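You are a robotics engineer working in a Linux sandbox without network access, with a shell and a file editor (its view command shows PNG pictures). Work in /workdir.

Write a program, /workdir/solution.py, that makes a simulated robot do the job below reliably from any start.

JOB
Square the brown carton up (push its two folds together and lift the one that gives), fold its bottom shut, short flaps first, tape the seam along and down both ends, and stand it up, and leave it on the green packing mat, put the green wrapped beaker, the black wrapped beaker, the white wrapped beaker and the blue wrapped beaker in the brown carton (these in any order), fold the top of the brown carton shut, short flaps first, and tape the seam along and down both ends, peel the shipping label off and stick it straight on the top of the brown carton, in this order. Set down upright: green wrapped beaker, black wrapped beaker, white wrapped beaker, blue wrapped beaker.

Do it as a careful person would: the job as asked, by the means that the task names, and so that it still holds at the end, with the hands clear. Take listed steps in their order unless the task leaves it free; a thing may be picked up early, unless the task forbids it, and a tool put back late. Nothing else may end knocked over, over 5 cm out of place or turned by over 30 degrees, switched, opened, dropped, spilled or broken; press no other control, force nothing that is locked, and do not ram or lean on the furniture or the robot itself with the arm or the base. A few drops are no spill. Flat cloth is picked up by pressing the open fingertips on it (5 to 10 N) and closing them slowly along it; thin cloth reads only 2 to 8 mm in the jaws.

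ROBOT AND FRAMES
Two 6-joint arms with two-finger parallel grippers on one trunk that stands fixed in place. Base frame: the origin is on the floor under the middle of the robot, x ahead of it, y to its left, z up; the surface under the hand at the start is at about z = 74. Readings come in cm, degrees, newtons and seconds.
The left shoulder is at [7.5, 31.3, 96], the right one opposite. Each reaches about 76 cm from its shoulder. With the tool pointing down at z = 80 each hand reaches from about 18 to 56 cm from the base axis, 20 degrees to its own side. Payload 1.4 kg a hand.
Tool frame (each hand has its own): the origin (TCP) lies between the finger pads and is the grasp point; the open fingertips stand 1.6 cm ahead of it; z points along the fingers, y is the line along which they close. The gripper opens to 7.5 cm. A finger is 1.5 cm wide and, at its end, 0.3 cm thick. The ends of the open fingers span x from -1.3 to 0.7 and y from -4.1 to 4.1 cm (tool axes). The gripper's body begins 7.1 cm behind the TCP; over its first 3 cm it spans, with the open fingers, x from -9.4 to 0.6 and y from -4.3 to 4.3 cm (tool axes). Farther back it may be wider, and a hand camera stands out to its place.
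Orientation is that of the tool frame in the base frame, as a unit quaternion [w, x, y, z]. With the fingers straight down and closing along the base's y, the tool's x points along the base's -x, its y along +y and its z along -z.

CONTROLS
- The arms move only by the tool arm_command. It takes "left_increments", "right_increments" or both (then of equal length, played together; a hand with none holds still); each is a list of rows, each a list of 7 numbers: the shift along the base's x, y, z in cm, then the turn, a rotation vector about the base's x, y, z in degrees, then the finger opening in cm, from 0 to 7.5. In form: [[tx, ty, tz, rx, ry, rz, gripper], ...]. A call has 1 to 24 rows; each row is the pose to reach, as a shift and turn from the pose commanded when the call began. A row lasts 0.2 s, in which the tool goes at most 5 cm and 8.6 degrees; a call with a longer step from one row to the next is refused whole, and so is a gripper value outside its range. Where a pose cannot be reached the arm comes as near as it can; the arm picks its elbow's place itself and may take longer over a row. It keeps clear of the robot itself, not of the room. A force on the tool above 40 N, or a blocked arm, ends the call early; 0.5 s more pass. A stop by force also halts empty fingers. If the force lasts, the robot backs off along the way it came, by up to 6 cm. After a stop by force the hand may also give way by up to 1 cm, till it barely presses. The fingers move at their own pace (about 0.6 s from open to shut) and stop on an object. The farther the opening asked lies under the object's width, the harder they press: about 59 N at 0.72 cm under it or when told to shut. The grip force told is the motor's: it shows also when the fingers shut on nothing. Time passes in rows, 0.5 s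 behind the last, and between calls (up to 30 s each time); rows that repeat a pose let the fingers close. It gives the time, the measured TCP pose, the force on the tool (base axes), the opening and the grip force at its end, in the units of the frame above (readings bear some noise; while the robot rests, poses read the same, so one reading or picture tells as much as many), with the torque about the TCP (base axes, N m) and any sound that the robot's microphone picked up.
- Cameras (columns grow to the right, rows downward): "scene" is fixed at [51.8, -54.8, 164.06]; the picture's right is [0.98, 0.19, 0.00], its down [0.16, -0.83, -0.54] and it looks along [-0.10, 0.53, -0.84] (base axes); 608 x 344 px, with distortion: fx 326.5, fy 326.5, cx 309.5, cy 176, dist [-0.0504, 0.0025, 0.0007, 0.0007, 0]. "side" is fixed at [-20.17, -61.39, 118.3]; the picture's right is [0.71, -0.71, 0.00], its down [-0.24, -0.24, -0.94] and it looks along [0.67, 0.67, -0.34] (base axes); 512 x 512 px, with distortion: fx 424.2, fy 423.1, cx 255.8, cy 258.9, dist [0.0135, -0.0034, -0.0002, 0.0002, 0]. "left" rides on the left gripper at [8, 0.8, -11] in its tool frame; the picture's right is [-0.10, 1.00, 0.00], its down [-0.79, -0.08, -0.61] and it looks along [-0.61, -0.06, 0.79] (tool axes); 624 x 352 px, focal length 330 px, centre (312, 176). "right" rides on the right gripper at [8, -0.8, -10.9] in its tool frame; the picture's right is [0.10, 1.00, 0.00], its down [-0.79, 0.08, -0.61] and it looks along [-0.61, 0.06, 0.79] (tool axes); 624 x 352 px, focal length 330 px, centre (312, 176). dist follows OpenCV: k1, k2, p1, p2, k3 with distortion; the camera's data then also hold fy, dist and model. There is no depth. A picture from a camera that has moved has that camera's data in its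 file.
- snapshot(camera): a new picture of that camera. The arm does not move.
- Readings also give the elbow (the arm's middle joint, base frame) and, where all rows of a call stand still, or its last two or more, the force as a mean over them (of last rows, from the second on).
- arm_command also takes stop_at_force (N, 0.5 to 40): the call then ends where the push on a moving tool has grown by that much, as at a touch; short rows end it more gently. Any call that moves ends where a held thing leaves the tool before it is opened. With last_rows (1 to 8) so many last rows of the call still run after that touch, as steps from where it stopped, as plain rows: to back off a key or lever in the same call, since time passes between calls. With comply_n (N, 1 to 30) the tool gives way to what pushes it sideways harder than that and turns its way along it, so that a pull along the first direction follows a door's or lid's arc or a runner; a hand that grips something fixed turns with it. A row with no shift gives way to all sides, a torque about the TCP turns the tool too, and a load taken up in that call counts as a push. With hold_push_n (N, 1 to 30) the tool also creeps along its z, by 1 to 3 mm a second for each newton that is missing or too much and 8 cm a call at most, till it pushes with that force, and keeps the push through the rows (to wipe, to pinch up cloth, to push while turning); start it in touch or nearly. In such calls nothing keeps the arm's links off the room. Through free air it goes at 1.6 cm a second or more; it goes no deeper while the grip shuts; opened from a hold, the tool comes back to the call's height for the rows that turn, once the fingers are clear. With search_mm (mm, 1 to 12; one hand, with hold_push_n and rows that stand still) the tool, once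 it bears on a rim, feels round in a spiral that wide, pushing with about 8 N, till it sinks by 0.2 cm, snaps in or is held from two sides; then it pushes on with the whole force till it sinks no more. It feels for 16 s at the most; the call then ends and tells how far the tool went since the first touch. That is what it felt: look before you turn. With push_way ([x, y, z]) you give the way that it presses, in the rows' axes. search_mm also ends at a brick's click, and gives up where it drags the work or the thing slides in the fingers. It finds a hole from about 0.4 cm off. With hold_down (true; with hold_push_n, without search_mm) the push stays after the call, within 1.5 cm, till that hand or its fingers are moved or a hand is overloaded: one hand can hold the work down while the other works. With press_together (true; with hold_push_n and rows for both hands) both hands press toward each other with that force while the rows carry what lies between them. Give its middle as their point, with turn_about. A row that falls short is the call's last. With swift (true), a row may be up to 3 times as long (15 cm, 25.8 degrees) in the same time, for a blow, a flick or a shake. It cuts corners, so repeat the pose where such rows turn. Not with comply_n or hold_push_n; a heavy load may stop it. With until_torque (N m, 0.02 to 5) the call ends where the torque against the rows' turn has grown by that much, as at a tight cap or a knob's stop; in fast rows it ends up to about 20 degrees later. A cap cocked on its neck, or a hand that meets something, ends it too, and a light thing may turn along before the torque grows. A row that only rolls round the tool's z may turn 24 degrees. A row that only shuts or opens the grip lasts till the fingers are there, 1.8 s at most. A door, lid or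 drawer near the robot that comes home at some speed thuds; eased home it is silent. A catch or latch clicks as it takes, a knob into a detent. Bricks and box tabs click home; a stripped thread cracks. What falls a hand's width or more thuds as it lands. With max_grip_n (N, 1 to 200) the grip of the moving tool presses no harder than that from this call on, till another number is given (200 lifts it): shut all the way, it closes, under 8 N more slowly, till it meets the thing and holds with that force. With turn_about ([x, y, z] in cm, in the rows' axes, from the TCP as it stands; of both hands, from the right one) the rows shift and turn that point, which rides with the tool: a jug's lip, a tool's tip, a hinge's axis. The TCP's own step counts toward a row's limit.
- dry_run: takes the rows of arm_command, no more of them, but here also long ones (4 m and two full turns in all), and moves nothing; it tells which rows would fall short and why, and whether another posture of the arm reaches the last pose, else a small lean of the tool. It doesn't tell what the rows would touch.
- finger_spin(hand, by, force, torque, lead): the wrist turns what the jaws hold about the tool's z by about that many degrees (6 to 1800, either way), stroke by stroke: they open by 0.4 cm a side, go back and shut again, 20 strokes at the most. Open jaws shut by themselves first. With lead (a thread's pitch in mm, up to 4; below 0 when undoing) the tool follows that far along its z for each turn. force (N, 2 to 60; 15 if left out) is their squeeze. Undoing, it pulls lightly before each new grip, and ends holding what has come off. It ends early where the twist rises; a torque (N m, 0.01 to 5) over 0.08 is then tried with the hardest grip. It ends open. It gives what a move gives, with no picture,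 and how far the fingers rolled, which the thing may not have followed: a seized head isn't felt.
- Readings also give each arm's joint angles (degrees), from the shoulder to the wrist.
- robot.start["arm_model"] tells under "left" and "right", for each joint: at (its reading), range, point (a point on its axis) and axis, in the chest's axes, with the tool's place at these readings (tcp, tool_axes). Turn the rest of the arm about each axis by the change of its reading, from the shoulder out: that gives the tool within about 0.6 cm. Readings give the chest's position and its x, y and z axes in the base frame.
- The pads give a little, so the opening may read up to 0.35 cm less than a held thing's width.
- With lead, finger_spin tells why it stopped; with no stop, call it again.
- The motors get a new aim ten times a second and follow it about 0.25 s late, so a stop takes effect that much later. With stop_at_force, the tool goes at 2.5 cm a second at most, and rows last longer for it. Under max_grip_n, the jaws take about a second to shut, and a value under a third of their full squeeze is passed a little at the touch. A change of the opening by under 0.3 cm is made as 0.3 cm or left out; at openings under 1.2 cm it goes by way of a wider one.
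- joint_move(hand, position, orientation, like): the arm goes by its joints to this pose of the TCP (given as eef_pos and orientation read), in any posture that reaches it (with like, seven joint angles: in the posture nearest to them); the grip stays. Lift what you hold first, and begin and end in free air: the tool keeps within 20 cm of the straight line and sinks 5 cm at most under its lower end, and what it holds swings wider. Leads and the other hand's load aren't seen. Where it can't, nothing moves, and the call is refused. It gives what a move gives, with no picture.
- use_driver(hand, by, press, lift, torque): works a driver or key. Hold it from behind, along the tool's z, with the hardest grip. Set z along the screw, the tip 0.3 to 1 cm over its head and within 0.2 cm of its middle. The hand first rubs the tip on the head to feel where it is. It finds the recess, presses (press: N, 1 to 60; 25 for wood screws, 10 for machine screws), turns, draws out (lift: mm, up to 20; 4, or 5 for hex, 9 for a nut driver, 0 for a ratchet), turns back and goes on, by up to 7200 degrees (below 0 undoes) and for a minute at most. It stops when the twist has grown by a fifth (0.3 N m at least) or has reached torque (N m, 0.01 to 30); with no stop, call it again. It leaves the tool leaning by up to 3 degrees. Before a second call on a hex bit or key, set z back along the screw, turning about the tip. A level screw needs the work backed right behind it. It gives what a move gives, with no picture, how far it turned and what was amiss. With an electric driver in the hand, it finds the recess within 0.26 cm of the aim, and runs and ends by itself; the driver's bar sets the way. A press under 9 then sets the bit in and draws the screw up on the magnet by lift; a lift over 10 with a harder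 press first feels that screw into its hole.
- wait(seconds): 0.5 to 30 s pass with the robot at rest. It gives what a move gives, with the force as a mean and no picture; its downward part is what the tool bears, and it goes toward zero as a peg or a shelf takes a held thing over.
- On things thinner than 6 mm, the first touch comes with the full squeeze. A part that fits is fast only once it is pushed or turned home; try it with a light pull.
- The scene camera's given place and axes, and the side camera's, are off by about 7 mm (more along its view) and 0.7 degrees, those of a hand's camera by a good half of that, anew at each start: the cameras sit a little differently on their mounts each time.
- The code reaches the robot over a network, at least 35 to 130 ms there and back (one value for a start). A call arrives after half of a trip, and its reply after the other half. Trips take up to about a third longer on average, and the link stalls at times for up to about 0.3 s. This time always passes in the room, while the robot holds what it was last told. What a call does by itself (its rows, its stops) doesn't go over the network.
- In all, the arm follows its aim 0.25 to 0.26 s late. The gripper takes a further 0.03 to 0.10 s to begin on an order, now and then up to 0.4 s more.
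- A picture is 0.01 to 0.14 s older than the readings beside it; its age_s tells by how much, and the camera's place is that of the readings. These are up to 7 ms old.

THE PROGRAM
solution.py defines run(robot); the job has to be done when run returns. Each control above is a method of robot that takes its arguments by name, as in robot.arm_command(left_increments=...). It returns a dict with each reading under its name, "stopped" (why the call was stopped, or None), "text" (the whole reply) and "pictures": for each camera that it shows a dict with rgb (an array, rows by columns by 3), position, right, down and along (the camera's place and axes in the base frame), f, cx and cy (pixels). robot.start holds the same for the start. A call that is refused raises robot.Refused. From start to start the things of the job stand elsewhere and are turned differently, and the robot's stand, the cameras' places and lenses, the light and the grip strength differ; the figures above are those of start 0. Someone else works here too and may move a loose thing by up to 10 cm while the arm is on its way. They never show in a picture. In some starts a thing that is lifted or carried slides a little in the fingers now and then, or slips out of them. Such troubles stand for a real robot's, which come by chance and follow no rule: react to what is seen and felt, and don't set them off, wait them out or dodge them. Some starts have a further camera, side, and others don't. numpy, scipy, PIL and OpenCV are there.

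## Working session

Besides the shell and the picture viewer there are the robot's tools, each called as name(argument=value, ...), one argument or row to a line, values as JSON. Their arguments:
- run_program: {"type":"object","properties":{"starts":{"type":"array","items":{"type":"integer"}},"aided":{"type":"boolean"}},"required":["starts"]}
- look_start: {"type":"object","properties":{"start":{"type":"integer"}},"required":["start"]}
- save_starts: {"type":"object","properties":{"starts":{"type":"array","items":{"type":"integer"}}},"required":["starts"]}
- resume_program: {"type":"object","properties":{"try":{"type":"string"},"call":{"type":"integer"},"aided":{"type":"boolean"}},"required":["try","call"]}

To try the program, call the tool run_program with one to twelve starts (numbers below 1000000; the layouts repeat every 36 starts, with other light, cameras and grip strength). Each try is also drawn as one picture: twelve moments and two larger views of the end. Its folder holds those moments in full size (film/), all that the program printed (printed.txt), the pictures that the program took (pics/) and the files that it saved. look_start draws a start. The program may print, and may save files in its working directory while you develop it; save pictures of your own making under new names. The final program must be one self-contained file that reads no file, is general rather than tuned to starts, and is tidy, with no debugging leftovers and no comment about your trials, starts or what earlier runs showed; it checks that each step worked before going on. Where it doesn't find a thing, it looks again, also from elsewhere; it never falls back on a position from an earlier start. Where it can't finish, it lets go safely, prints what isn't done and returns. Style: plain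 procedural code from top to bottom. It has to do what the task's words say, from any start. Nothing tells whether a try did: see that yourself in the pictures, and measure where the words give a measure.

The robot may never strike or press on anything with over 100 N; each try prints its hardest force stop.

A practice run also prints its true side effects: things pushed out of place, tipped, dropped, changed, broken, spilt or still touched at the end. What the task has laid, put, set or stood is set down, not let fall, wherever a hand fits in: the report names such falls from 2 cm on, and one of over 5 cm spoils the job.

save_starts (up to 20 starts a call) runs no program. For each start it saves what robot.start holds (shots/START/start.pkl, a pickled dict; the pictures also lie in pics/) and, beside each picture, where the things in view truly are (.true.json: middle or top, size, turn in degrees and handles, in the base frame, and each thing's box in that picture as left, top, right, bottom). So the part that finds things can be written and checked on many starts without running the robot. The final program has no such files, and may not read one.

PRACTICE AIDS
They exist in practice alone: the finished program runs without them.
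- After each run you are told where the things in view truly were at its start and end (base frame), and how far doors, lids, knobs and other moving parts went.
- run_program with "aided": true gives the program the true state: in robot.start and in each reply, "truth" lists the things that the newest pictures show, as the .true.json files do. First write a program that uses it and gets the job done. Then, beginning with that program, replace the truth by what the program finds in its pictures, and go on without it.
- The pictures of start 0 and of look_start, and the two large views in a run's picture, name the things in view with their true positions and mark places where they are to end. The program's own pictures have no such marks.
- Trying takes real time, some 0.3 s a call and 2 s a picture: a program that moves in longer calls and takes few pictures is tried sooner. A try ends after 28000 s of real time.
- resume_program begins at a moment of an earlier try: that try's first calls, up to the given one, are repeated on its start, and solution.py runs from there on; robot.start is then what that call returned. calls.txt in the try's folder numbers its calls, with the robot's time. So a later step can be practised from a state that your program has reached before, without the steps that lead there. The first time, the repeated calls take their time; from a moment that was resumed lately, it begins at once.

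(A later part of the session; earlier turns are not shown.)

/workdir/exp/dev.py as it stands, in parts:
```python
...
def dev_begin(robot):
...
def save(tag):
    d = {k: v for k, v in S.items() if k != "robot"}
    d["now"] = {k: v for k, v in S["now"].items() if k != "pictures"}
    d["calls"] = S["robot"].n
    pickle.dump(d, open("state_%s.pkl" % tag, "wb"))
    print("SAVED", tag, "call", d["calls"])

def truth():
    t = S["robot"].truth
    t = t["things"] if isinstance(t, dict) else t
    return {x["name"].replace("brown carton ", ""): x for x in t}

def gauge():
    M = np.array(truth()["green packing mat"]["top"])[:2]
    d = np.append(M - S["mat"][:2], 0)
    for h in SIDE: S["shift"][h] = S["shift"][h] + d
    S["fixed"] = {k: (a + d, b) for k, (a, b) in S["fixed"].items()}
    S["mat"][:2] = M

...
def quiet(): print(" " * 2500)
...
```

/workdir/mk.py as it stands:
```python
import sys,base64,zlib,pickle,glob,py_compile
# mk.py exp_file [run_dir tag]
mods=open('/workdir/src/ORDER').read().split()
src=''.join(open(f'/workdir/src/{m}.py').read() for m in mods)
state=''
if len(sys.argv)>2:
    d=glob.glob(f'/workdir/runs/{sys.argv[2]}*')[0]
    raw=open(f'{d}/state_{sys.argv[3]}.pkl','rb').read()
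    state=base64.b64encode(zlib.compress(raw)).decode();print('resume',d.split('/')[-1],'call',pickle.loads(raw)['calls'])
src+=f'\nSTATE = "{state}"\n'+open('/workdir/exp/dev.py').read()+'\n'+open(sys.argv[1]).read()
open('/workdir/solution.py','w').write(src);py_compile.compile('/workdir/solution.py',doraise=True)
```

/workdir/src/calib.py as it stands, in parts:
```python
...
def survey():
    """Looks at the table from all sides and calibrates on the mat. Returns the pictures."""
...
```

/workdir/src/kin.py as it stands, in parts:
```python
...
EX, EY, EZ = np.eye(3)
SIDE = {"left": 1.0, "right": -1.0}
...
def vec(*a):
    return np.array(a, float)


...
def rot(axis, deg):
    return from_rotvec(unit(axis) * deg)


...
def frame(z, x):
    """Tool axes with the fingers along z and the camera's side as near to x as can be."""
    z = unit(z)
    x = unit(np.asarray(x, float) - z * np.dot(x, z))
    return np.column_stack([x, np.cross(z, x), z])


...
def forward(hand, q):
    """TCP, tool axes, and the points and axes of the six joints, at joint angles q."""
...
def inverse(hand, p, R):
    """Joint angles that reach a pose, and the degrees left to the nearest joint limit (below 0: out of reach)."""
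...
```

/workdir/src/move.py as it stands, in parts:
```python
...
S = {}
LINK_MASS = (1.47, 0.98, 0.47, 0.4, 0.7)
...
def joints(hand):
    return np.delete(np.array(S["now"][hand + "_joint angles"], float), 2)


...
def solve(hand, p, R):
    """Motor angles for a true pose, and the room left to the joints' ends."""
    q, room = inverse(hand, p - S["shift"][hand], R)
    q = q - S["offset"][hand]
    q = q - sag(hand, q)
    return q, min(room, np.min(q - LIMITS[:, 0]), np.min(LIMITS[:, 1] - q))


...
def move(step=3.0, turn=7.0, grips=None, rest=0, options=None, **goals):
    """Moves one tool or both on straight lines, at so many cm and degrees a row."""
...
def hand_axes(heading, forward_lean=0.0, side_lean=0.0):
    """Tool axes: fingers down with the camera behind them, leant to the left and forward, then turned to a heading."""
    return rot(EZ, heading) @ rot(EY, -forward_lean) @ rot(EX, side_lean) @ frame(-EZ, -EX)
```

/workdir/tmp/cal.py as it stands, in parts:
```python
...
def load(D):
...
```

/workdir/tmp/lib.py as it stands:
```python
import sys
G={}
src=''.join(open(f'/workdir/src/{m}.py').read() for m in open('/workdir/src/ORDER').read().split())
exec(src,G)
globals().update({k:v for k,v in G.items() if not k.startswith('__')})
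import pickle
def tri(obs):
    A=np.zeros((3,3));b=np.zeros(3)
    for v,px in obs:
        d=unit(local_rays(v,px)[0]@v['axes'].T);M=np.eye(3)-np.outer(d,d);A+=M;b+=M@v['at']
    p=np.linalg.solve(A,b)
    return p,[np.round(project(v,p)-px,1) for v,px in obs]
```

View /workdir/tmp/m.png

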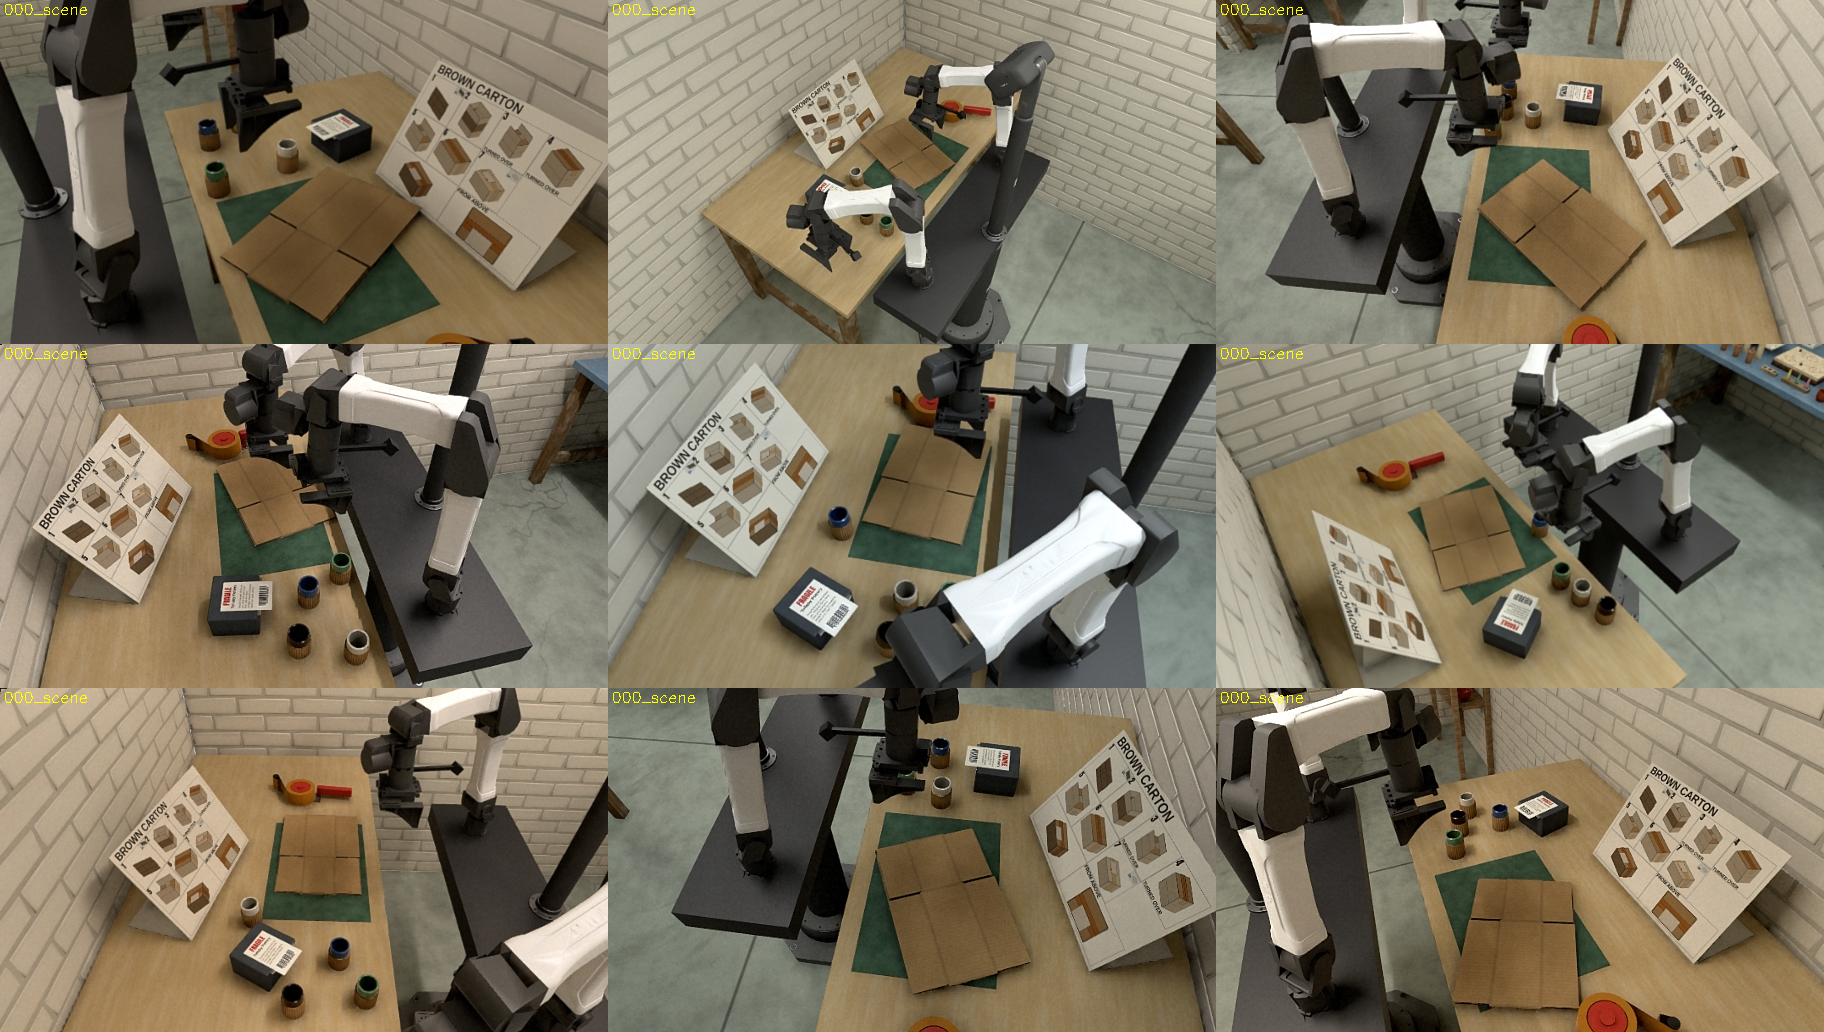

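```bash
cd /workdir && cat > tmp/gunsearch.py <<'E'
exec(open('/workdir/tmp/lib.py').read())
ROLL=vec(14.1,-4.8,0)
def grasp(gx,beta,rev):
    b=np.radians(beta);z=vec(np.sin(b),0,-np.cos(b));x=vec(-np.cos(b),0,-np.sin(b))*(-1 if rev else 1)
    return vec(gx,-1.6,0),frame(z,x)
def gun_at(c,t,a):
    a=np.radians(a);gx=-EZ*np.cos(a)-t*np.sin(a);gy=-t*np.cos(a)+EZ*np.sin(a)
    Rg=np.column_stack([gx,gy,np.cross(gx,gy)]);return c-Rg@ROLL,Rg
def rooms(W,top,phi,g,path):
    t=rot(EZ,phi)@EX;out=[]
    for u,h,a in path:
        o,Rg=gun_at(vec(W[0],W[1],top+h)+t*u,t,a)
        q,r=inverse('right',o+Rg@g[0],Rg@g[1]);out.append((r,q))
    return out
path=[(-13,-5,3),(-12,2,5),(0,1,25),(12,1,40),(12.5,-6,45),(13,-6,10)]
if __name__=='__main__':
  res=[]
  for rev in(0,1):
    for beta in(0,15,30,45,60):
        for gx in(-5,-9):
            g=grasp(gx,beta,rev)
            for phi in range(-180,180,15):
                m=[min(r for r,q in rooms(W,top,phi,g,path)) for W in[(38,-8),(45,-8),(38,-17),(45,-17)] for top in(91.8,84.3)]
                res.append((min(m),rev,beta,gx,phi,np.round(m)))
  for rev in (0,1):
    for r in sorted([r for r in res if r[1]==rev],key=lambda r:-r[0])[:12]: print(r)
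E
python3 tmp/gunsearch.py
```

```text
(np.float64(-33.78777377407651), 0, 30, -5, 165, array([-31., -31., -24., -24., -18., -34., -17., -10.]))
(np.float64(-35.574655040979906), 0, 30, -9, 165, array([-32., -32., -25., -25., -36., -36., -33.,  -8.]))
(np.float64(-44.27675196311341), 0, 45, -5, 165, array([-41., -41., -29., -22., -44., -44., -38., -10.]))
(np.float64(-49.112640595254646), 0, 30, -5, 150, array([-49., -49., -42., -42., -36., -36., -30., -30.]))
(np.float64(-50.02041705577818), 0, 15, -9, 150, array([-50., -50., -46., -46., -42., -42., -39., -39.]))
(np.float64(-50.157511466913206), 0, 30, -9, 150, array([-50., -50., -43., -43., -45., -45., -31., -31.]))
(np.float64(-51.65268596874796), 0, 15, -9, 165, array([-40., -40., -35., -35., -15., -52., -13., -13.]))
(np.float64(-56.56176821359088), 0, 45, -9, 165, array([-51., -51., -47., -28., -53., -53., -57., -20.]))
(np.float64(-56.637586597268665), 0, 15, -5, 135, array([-57., -57., -53., -53., -52., -52., -48., -48.]))
(np.float64(-57.13211346564009), 0, 15, -9, 135, array([-57., -57., -53., -53., -53., -53., -49., -49.]))
(np.float64(-57.33011291950811), 0, 60, -9, 120, array([-45., -45., -56., -56., -57., -57., -56., -56.]))
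(np.float64(-57.50049566354974), 0, 30, -5, 90, array([-52., -52., -56., -56., -57., -57., -58., -58.]))
(np.float64(28.356351643094598), 1, 30, -5, 135, array([29., 29., 38., 38., 29., 28., 39., 33.]))
(np.float64(23.17368456783143), 1, 30, -5, 120, array([23., 23., 29., 29., 24., 24., 32., 32.]))
(np.float64(23.154068361092527), 1, 15, -9, 120, array([23., 23., 32., 32., 24., 24., 35., 35.]))
(np.float64(21.744755305681785), 1, 30, -9, 135, array([27., 27., 27., 35., 26., 26., 22., 37.]))
(np.float64(21.420472941828905), 1, 15, -9, 135, array([31., 31., 42., 39., 30., 21., 35., 24.]))
(np.float64(20.954612737732987), 1, 15, -5, 120, array([25., 25., 34., 34., 27., 21., 38., 29.]))
(np.float64(20.48359944378287), 1, 30, -9, 120, array([20., 22., 24., 27., 23., 23., 29., 29.]))
(np.float64(17.216076357678162), 1, 15, -5, 105, array([17., 17., 24., 24., 20., 20., 28., 28.]))
(np.float64(16.026779417287145), 1, 15, -9, 105, array([16., 16., 23., 23., 18., 18., 26., 26.]))
(np.float64(15.536776910640384), 1, 0, -9, 105, array([23., 16., 31., 28., 25., 16., 35., 27.]))
(np.float64(14.120619659509487), 1, 0, -9, 120, array([32., 24., 42., 27., 28., 14., 34., 18.]))
(np.float64(13.287547611475048), 1, 15, -5, 135, array([34., 26., 45., 33., 27., 13., 28., 18.]))
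```

```bash
cd /workdir && df -h . | tail -1 && du -sh runs && head -c 600 runs/020_start1/calls.txt && cat >> exp/dev.py <<'E'
VIEWS=[]
_look=look
def look(camera):
    v=_look(camera); VIEWS.append((v,S["robot"].n,S["robot"].truth)); return v
def dump():
    keep=("name","f","mid","dist","at","axes","on_tool","q","width","tool")
    pickle.dump({"views":[({k:v[k] for k in keep if k in v},n,t) for v,n,t in VIEWS],"S":{k:v for k,v in S.items() if k not in("robot","now")}},open("views.pkl","wb"))
E
cat > exp/e7.py <<'E'
def run(robot):
    dev_begin(robot)
    global play
    _play=play; LOG=[]
    def play(tracks,grips=None,**o):
        prev={h:joints(h) for h in tracks}
        r=_play(tracks,grips,**o)
        for h in tracks: LOG.append((h,prev[h],S["aim"][h].copy(),joints(h),S["now"][h+"_ft_force"]))
        return r
    survey()
    print(S["mat"],truth().get("green packing mat"))
    gauge(); save("cal")
    dice=np.random.default_rng(1)
    for k in range(14):
        g={}
        for h in SIDE:
            while True:
                p=vec(dice.uniform(32,50),SIDE[h]*dice.uniform(15,40),dice.uniform(92,102)); R=hand_axes(dice.uniform(-40,40),dice.uniform(10,50),dice.uniform(-30,30))
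                if solve(h,p,R)[1]>5 and p[0]-17*R[0,2]>24: break
            g[h]=(p,R)
        move(**g)
        move(**{h:(p+dice.uniform(-2,2,3),R) for h,(p,R) in g.items()})
    pickle.dump(LOG,open("log.pkl","wb")); dump(); quiet()
E
python3 mk.py exp/e7.py
```

```text
/dev/vda        252G  1.9G   80G   3% /
367M	runs
1 2.8 s arm_command
2 2.9 s snapshot
3 6.0 s arm_command
4 6.1 s snapshot
5 8.6 s arm_command
6 8.6 s snapshot
7 11.5 s arm_command
8 11.6 s snapshot
9 13.4 s arm_command
10 13.5 s snapshot
11 15.5 s arm_command
12 15.6 s snapshot
13 18.0 s arm_command
14 18.1 s snapshot
15 23.5 s arm_command
16 23.6 s snapshot
17 25.8 s arm_command
18 25.9 s snapshot
19 28.1 s arm_command
20 28.2 s snapshot
21 30.1 s arm_command
22 30.4 s snapshot
23 33.2 s arm_command
24 33.3 s snapshot
25 35.7 s arm_command
26 35.8 s snapshot
27 41.0 s arm_command
28 43.9 s arm_command
29 44.0 s snapshot
30 46.4 s arm_comma
```

run_program(
  starts=[11,2,15],
  aided=true,
)

```text
start 11: the program ran to its end; ended at 126 s after 83 calls; force stops 0; side effects: none; picture: runs/021_start11/film.png
truly, at the start (base frame, cm): brown carton middle [52.1, -24.0, 74.4], turned -91.0 degrees; green packing mat top [52.5, -25.0, 74.2], turned -90.0 degrees; green wrapped beaker middle [40.5, 19.4, 77.6], turned 64.0 degrees; brown carton inside top [47.7, -23.9, 82.0], turned -91.0 degrees; black wrapped beaker middle [57.0, 22.2, 77.6], turned -153.0 degrees; white wrapped beaker middle [69.8, -2.9, 77.7], turned -122.0 degrees; blue wrapped beaker middle [46.5, 9.4, 77.6], turned -26.0 degrees; shipping label middle [62.3, 12.1, 81.5], turned -119.0 degrees; brown carton left bottom flap middle [43.7, -20.4, 75.0], turned to 0.0 degrees (shut 90.0, open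 0.0); brown carton front bottom flap middle [43.3, -23.9, 74.4], turned to 0.0 degrees (shut 90.0, open 0.0); brown carton left wall middle [52.2, -20.4, 75.0], turned to 2.0 degrees (shut 90.0, open 0.0); brown carton back bottom flap middle [43.1, -38.9, 75.3], turned to 0.0 degrees (shut 90.0, open 0.0); brown carton right bottom flap middle [43.5, -42.4, 74.6], turned to -0.0 degrees (shut 90.0, open 0.0); brown carton back wall middle [52.0, -38.9, 75.3], turned to 178.0 degrees (shut 90.0, open 0.0); brown carton left top flap middle [60.7, -20.5, 75.0], turned to 0.0 degrees (shut 90.0, open 0.0); brown carton front top flap middle [61.0, -24.0, 74.4], turned to 0.0 degrees (shut 90.0, open 0.0)
truly, at the end (base frame, cm): brown carton middle [52.1, -24.0, 74.4], turned -91.0 degrees; green packing mat top [52.5, -25.0, 74.2], turned -90.0 degrees; green wrapped beaker middle [40.5, 19.4, 77.6], turned 64.0 degrees; brown carton inside top [47.7, -23.9, 82.0], turned -91.0 degrees; black wrapped beaker middle [57.0, 22.2, 77.6], turned -153.0 degrees; white wrapped beaker middle [69.8, -2.9, 77.7], turned -122.0 degrees; blue wrapped beaker middle [46.5, 9.4, 77.6], turned -26.0 degrees; shipping label middle [62.3, 12.1, 81.5], turned -119.0 degrees; brown carton left bottom flap middle [43.7, -20.4, 75.0], turned to 0.0 degrees (shut 90.0, open 0.0); brown carton front bottom flap middle [43.3, -23.9, 74.4], turned to 0.0 degrees (shut 90.0, open 0.0); brown carton back bottom flap middle [43.1, -38.9, 75.3], turned to 0.0 degrees (shut 90.0, open 0.0); brown carton left wall middle [52.2, -20.4, 75.0], turned to 2.0 degrees (shut 90.0, open 0.0); brown carton right bottom flap middle [43.5, -42.4, 74.6], turned to -0.0 degrees (shut 90.0, open 0.0); brown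 carton back wall middle [52.0, -38.9, 75.3], turned to 178.0 degrees (shut 90.0, open 0.0); brown carton right wall middle [51.9, -42.5, 74.6], turned to 2.0 degrees (shut 90.0, open 0.0); brown carton left top flap middle [60.7, -20.5, 75.0], turned to 0.0 degrees (shut 90.0, open 0.0)
truly, parts that move: brown carton left bottom flap turns from 90 (shut) to 0 (open) degrees: 0 at the start, 0 to 0 on the way, 0 at the end; brown carton front bottom flap turns from 90 (shut) to 0 (open) degrees: 0 at the start, 0 to 0 on the way, 0 at the end; brown carton left wall turns from 90 (shut) to 0 (open) degrees: 2 at the start, 2 to 2 on the way, 2 at the end; brown carton back bottom flap turns from 90 (shut) to 0 (open) degrees: 0 at the start, 0 to 0 on the way, 0 at the end; brown carton right bottom flap turns from 90 (shut) to 0 (open) degrees: -0 at the start, -0 to -0 on the way, -0 at the end; brown carton back wall turns from 90 (shut) to 0 (open) degrees: 178 at the start, 178 to 178 on the way, 178 at the end; brown carton left top flap turns from 90 (shut) to 0 (open) degrees: 0 at the start, 0 to 0 on the way, 0 at the end; brown carton front top flap turns from 90 (shut) to 0 (open) degrees: 0 at the start, 0 to 0 on the way, 0 at the end

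start 2: the program ran to its end; ended at 121 s after 82 calls; force stops 0; side effects: none; picture: runs/021_start2/film.png
truly, at the start (base frame, cm): brown carton middle [39.8, -20.9, 74.4], turned 30.0 degrees; green packing mat top [42.5, -20.0, 74.2], turned -90.0 degrees; green wrapped beaker middle [29.1, 5.2, 77.6], turned -40.0 degrees; brown carton inside top [42.0, -24.8, 82.1], turned 30.0 degrees; black wrapped beaker middle [41.7, 30.4, 77.6], turned -3.0 degrees; white wrapped beaker middle [47.3, 7.6, 77.6], turned -52.0 degrees; blue wrapped beaker middle [31.8, 24.9, 77.6], turned -65.0 degrees; shipping label middle [60.7, 10.4, 81.5], turned -77.0 degrees; brown carton left top flap middle [32.5, -15.3, 75.0], turned to 0.0 degrees (shut 90.0, open 0.0); brown carton front top flap middle [35.4, -13.2, 74.4], turned to 0.1 degrees (shut 90.0, open 0.0); brown carton left wall middle [36.7, -22.7, 75.0], turned to 2.0 degrees (shut 90.0, open 0.0); brown carton left bottom flap middle [40.9, -30.1, 75.0], turned to 0.0 degrees (shut 90.0, open 0.0); brown carton back top flap middle [48.4, -5.8, 75.3], turned to 0.0 degrees (shut 90.0, open 0.0); brown carton front bottom flap middle [44.2, -28.7, 74.4], turned to 0.0 degrees (shut 90.0, open 0.0); brown carton back wall middle [52.8, -13.5, 75.3], turned to 178.0 degrees (shut 90.0, open 0.0); brown carton right top flap middle [51.7, -4.4, 74.6], turned to 0.0 degrees (shut 90.0, open 0.0)
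truly, at the end (base frame, cm): brown carton middle [39.8, -20.9, 74.4], turned 30.0 degrees; green packing mat top [42.5, -20.0, 74.2], turned -90.0 degrees; green wrapped beaker middle [29.1, 5.2, 77.6], turned -40.0 degrees; brown carton inside top [42.0, -24.8, 82.1], turned 30.0 degrees; black wrapped beaker middle [41.7, 30.4, 77.6], turned -3.0 degrees; white wrapped beaker middle [47.3, 7.6, 77.6], turned -52.0 degrees; blue wrapped beaker middle [31.8, 24.9, 77.6], turned -65.0 degrees; shipping label middle [60.7, 10.4, 81.5], turned -77.0 degrees; brown carton left bottom flap middle [40.9, -30.1, 75.0], turned to 0.0 degrees (shut 90.0, open 0.0); brown carton front bottom flap middle [44.2, -28.7, 74.4], turned to 0.0 degrees (shut 90.0, open 0.0); brown carton left wall middle [36.7, -22.7, 75.0], turned to 2.0 degrees (shut 90.0, open 0.0); brown carton left top flap middle [32.5, -15.3, 75.0], turned to 0.0 degrees (shut 90.0, open 0.0); brown carton back bottom flap middle [57.2, -21.3, 75.3], turned to -0.1 degrees (shut 90.0, open 0.0); brown carton front top flap middle [35.4, -13.2, 74.4], turned to 0.1 degrees (shut 90.0, open 0.0); brown carton back wall middle [52.8, -13.5, 75.3], turned to 178.0 degrees (shut 90.0, open 0.0); brown carton right bottom flap middle [60.1, -19.2, 74.7], turned to 0.4 degrees (shut 90.0, open 0.0)
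truly, parts that move: brown carton left top flap turns from 90 (shut) to 0 (open) degrees: 0 at the start, 0 to 0 on the way, 0 at the end; brown carton front top flap turns from 90 (shut) to 0 (open) degrees: 0.1 at the start, 0.1 to 0.1 on the way, 0.1 at the end; brown carton left wall turns from 90 (shut) to 0 (open) degrees: 2 at the start, 2 to 2 on the way, 2 at the end; brown carton left bottom flap turns from 90 (shut) to 0 (open) degrees: 0 at the start, 0 to 0 on the way, 0 at the end; brown carton back top flap turns from 90 (shut) to 0 (open) degrees: 0 at the start, 0 to 0 on the way, 0 at the end; brown carton front bottom flap turns from 90 (shut) to 0 (open) degrees: 0 at the start, 0 to 0 on the way, 0 at the end; brown carton back wall turns from 90 (shut) to 0 (open) degrees: 178 at the start, 178 to 178 on the way, 178 at the end; brown carton right top flap turns from 90 (shut) to 0 (open) degrees: 0 at the start, 0 to 0 on the way, 0 at the end

start 15: the program ran to its end; ended at 118 s after 81 calls; force stops 0; side effects: none; picture: runs/021_start15/film.png
truly, at the start (base frame, cm): brown carton middle [33.1, -16.3, 74.4], turned -76.0 degrees; green packing mat top [37.5, -15.0, 74.2], turned -90.0 degrees; green wrapped beaker middle [22.7, 11.3, 77.6], turned 46.0 degrees; brown carton inside top [28.8, -17.4, 82.0], turned -76.0 degrees; black wrapped beaker middle [36.6, 28.3, 77.6], turned -66.0 degrees; white wrapped beaker middle [24.6, 32.4, 77.6], turned -39.0 degrees; blue wrapped beaker middle [32.0, 16.4, 77.6], turned 97.0 degrees; shipping label middle [46.4, 17.0, 81.5], turned -100.0 degrees; brown carton left wall middle [32.3, -12.9, 75.0], turned to 2.0 degrees (shut 90.0, open 0.0); brown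 carton left bottom flap middle [24.0, -15.0, 75.0], turned to 0.0 degrees (shut 90.0, open 0.0); brown carton left top flap middle [40.5, -10.9, 75.0], turned to 0.0 degrees (shut 90.0, open 0.0); brown carton front bottom flap middle [24.5, -18.5, 74.4], turned to 0.0 degrees (shut 90.0, open 0.0); brown carton front top flap middle [41.7, -14.2, 74.4], turned to 0.0 degrees (shut 90.0, open 0.0); brown carton back wall middle [36.7, -30.9, 75.3], turned to 178.0 degrees (shut 90.0, open 0.0); brown carton back bottom flap middle [28.1, -33.0, 75.3], turned to 0.0 degrees (shut 90.0, open 0.0); brown carton back top flap middle [45.3, -28.7, 75.3], turned to 0.0 degrees (shut 90.0, open 0.0)
truly, at the end (base frame, cm): brown carton middle [33.1, -16.3, 74.4], turned -76.0 degrees; green packing mat top [37.5, -15.0, 74.2], turned -90.0 degrees; green wrapped beaker middle [22.7, 11.3, 77.6], turned 46.0 degrees; brown carton inside top [28.8, -17.4, 82.0], turned -76.0 degrees; black wrapped beaker middle [36.6, 28.3, 77.6], turned -66.0 degrees; white wrapped beaker middle [24.6, 32.4, 77.6], turned -39.0 degrees; blue wrapped beaker middle [32.0, 16.4, 77.6], turned 97.0 degrees; shipping label middle [46.4, 17.0, 81.5], turned -100.0 degrees; brown carton front top flap middle [41.7, -14.2, 74.4], turned to 0.0 degrees (shut 90.0, open 0.0); brown carton left top flap middle [40.5, -10.9, 75.0], turned to 0.0 degrees (shut 90.0, open 0.0); brown carton back top flap middle [45.3, -28.7, 75.3], turned to 0.0 degrees (shut 90.0, open 0.0); brown carton left wall middle [32.3, -12.9, 75.0], turned to 2.0 degrees (shut 90.0, open 0.0); brown carton back wall middle [36.7, -30.9, 75.3], turned to 178.0 degrees (shut 90.0, open 0.0); label feeder middle [48.9, 16.5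, 77.7], turned -100.0 degrees; leaflet middle [75.4, -13.8, 87.3], turned -109.0 degrees; brown carton front bottom flap middle [24.5, -18.5, 74.4], turned to 0.0 degrees (shut 90.0, open 0.0)
truly, parts that move: brown carton left wall turns from 90 (shut) to 0 (open) degrees: 2 at the start, 2 to 2 on the way, 2 at the end; brown carton left bottom flap turns from 90 (shut) to 0 (open) degrees: 0 at the start, 0 to 0 on the way, 0 at the end; brown carton left top flap turns from 90 (shut) to 0 (open) degrees: 0 at the start, 0 to 0 on the way, 0 at the end; brown carton front bottom flap turns from 90 (shut) to 0 (open) degrees: 0 at the start, 0 to 0 on the way, 0 at the end; brown carton front top flap turns from 90 (shut) to 0 (open) degrees: 0 at the start, 0 to 0 on the way, 0 at the end; brown carton back wall turns from 90 (shut) to 0 (open) degrees: 178 at the start, 178 to 178 on the way, 178 at the end; brown carton back bottom flap turns from 90 (shut) to 0 (open) degrees: 0 at the start, 0 to 0 on the way, 0 at the end; brown carton back top flap turns from 90 (shut) to 0 (open) degrees: 0 at the start, 0 to 0 on the way, 0 at the end
```

```bash
cd /workdir && for s in 11 2 15; do head -c 700 runs/021_start$s/printed.txt | cut -c1-260 | grep -v '^ *$'; done; python3 - <<'E'
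exec(open('/workdir/tmp/lib.py').read())
for s in (11,2,15):
    L=pickle.load(open(f'runs/021_start{s}/log.pkl','rb'))
    for h in SIDE:
        D=[l for l in L if l[0]==h]
        out=[]
        for j in range(6):
            A=[];b=[]
            for _,prev,aimq,q,F in D:
                if abs(q[j]-prev[j])<0.5: continue
                p,R,P,Ax=forward(h,q)
                at=np.array([(P[1]+P[2])/2,(P[2]+P[3])/2,(P[3]+P[4])/2,P[4]+2*R[:,2],P[4]+8*R[:,2]])
                jj=max(j,1);arm=(np.array(LINK_MASS)[jj-1:,None]*(at[jj-1:]-P[j])).sum(0)/100;t=9.81*(Ax[j][1]*arm[0]-Ax[j][0]*arm[1]) if j else 0
                A.append([np.sign(q[j]-prev[j]),t,1]);b.append(aimq[j]-q[j])
            A=np.array(A);b=np.array(b)
            r=least_squares(lambda x:A@x-b,np.zeros(3),loss='soft_l1',f_scale=0.1)
            out.append("%5.2f %5.2f %5.2f(%.2f)"%(*r.x,np.median(np.abs(r.fun))))
        print(s,h[0],' | '.join(out))
E
```

```text
calibrated {'left': 145, 'right': 508} 0.3
[ 51.7  -24.42   0.34] {'name': 'green packing mat', 'top': [52.5, -25.0, 74.2], 'size': [42.0, 29.0], 'yaw': -90.0}
SAVED cal call 55
   #43 right hand out of reach, approached as far as the arm can: row 14 (row 14: the arm would meet the robot's body; short by 0.4 cm and 4.0 degrees)
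   #46 right hand out of reach, approached as far as the arm can: row 4 (row 4: the arm would meet the robot's body; short by 0.6 cm and 3.0 degrees)
   #50 right hand out of reach, approached as far as the arm can: row 5 (row 5: joint 4 at its end (1 is at the shoulder); short by 1.0 cm and 2.0 degrees)
   #52 right hand out of reach, approached as far as the arm can: row 8 (row 8: joint 4 at its end (1 is at the shoulder); short by 1.1 cm and 2.0 degrees)
calibrated {'left': 937, 'right': 965} 0.44
[ 42.4  -20.61   0.  ] {'name': 'green pac
calibrated {'left': 995, 'right': 982} 0.35
[ 36.73 -15.06  -0.15] {'name': 'green packing mat', 'top': [37.5, -15.0, 74.2], 'size': [42.0, 29.0], 'yaw': -90.0}
SAVED cal call 53
11 l  0.16  0.12 -0.03(0.07) |  0.49 -0.01  0.11(0.15) |  0.44 -0.06  0.26(0.15) |  0.45 -0.04  0.03(0.18) |  0.30 -0.45 -0.01(0.12) |  0.23 -0.00  0.06(0.10)
11 r  0.13 -0.97  0.07(0.09) |  0.50 -0.01  0.02(0.10) |  0.43 -0.01 -0.05(0.15) |  0.32  0.16 -0.06(0.18) |  0.26 -0.22 -0.00(0.16) |  0.30 -0.50  0.00(0.08)
2 l  0.03  0.00 -0.62(0.95) |  2.62 -1.15 11.74(4.57) |  2.98 -1.22  2.12(6.29) |  0.74  2.27 -1.15(0.92) |  0.95  3.38 -1.18(1.28) |  0.24  0.89  0.28(0.62)
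2 r -0.04 -0.53 -1.57(4.25) | -0.23 -2.33 14.03(7.68) |  1.62 -14.91 66.63(17.40) |  2.97 49.40 -12.15(8.53) |  4.73 23.18 -6.86(9.69) | -6.20  0.00 79.02(14.33)
15 l  0.19  0.00 -0.02(0.15) |  0.49  0.00 -0.05(0.20) |  0.46  0.31 -1.86(0.17) |  0.27 -0.18  0.27(0.18) |  0.35 -0.32 -0.03(0.15) |  0.38  0.00  0.05(0.16)
15 r  0.15  0.95  0.07(0.15) |  0.42  0.06 -0.36(0.11) |  0.48  0.07 -0.46(0.15) |  0.32  0.22 -0.14(0.18) |  0.32 -0.10  0.05(0.10) |  0.20  0.00  0.08(0.17)
```

```bash
cd /workdir && grep -v '^ *$' runs/021_start2/printed.txt | cut -c1-230 | sed 's/ hand out of reach, approached as far as the arm can//g' | tail -n +6 | head -20; python3 - <<'E'
exec(open('/workdir/tmp/lib.py').read())
L=pickle.load(open(f'runs/021_start2/log.pkl','rb'))
for i,(h,prev,a,q,F) in enumerate(L):
    if 20<i<36: print(i,h,a.round(),(a-q).round(1),forward(h,q)[0],forward(h,q)[2][4])
E
```

```text
[ 42.4  -20.61   0.  ] {'name': 'green packing mat', 'top': [42.5, -20.0, 74.2], 'size': [42.0, 29.0], 'yaw': -90.0}
SAVED cal call 54
   #59 right: row 3 (row 3: joint 6 at its end (1 is at the shoulder); short by 1.4 cm and 3.0 degrees)
   #61 right: row 4 (row 4: joint 6 at its end (1 is at the shoulder); short by 0.7 cm and 6.0 degrees)
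21 right [ 52. -68. 163.  40. 127. -92.] [ 1.2  0.3  0.4 -0.2  0.9  0.9] [ 26.27 -26.36  97.64] [ 10.89 -24.   104.98]
22 right [ 11. -16. 132.  32.  65.  68.] [-11.4  15.9  -7.8  -4.9 -22.6  69.3] [ 27.28 -20.4   94.28] [ 22.04 -23.32 110.4 ]
23 right [-23. -50. 163.  26.  58. 108.] [-25.1 -12.5  21.4 -15.7 -22.5 100.6] [ 26.84 -26.06  94.84] [ 21.28 -29.57 110.74]
24 right [-28. -24. 122.  72.  66. 103.] [-17.1 -16.1  17.3  -9.2 -10.3 102.5] [ 26.21 -29.96 101.81] [ 29.06 -34.57 118.14]
25 right [-74. -11. 118.  76.  31.  90.] [-27.   -8.9  21.3 -11.9 -22.9 105.5] [ 26.79 -39.17 105.  ] [ 23.63 -48.71 118.96]
26 right [-12.  39.  79.  68.  34.  78.] [ -4.9   4.2  18.6 -19.6 -22.8 102.2] [ 43.44 -27.11  99.06] [ 47.34 -35.15 113.76]
27 right [-25.  -5. 100.  65.  90.   0.] [  3.4  38.1 -35.1  19.9  -2.8 111.5] [ 26.58 -46.7  104.07] [ 18.05 -36.51 115.  ]
28 left [-16.   8. 107.  41.  93.  22.] [ 0.3  0.7  0.  -0.4  0.4  0.5] [41.36 39.15 94.23] [ 37.84  39.19 111.07]
29 right [ 15.   9. 101.  38. 120.  45.] [-12.4   7.7 -26.9  26.  -27.3 105.2] [ 41.48 -29.95  99.88] [ 32.54 -16.48 105.76]
30 left [-18.   7. 109.  39.  92.  20.] [-0.3  0.2  0.4 -0.8 -0.2 -0.2] [40.76 40.11 93.31] [ 37.39  40.08 110.18]
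31 right [ 12.   7. 104.  36. 119.  43.] [-12.6   7.4 -27.5  28.2 -27.6 106.5] [ 41.33 -31.29  99.35] [ 32.46 -17.72 105.09]
32 left [ 32.  -5. 111.  51. 125.  19.] [ 0.   0.4 -0.5  0.3  0.8 -0. ] [35.38 21.14 99.43] [ 29.45  15.35 114.5 ]
33 right [-15.  27.  77.  57.  64.   5.] [ -2.5  39.  -50.7  36.2 -10.9  97.2] [ 43.65 -37.9   99.37] [ 31.73 -35.56 111.55]
34 left [ 35.  -3. 107.  54. 125.  22.] [ 0.2  0.6 -0.9  0.5  0.7  0.1] [35.36 19.77 99.81] [ 29.48  13.92 114.88]
35 right [-14.  29.  69.  61.  64.   6.] [ -2.5  40.1 -53.4  37.6 -11.1  97.7] [ 44.66 -37.64 101.03] [ 32.7  -35.34 113.18]
```

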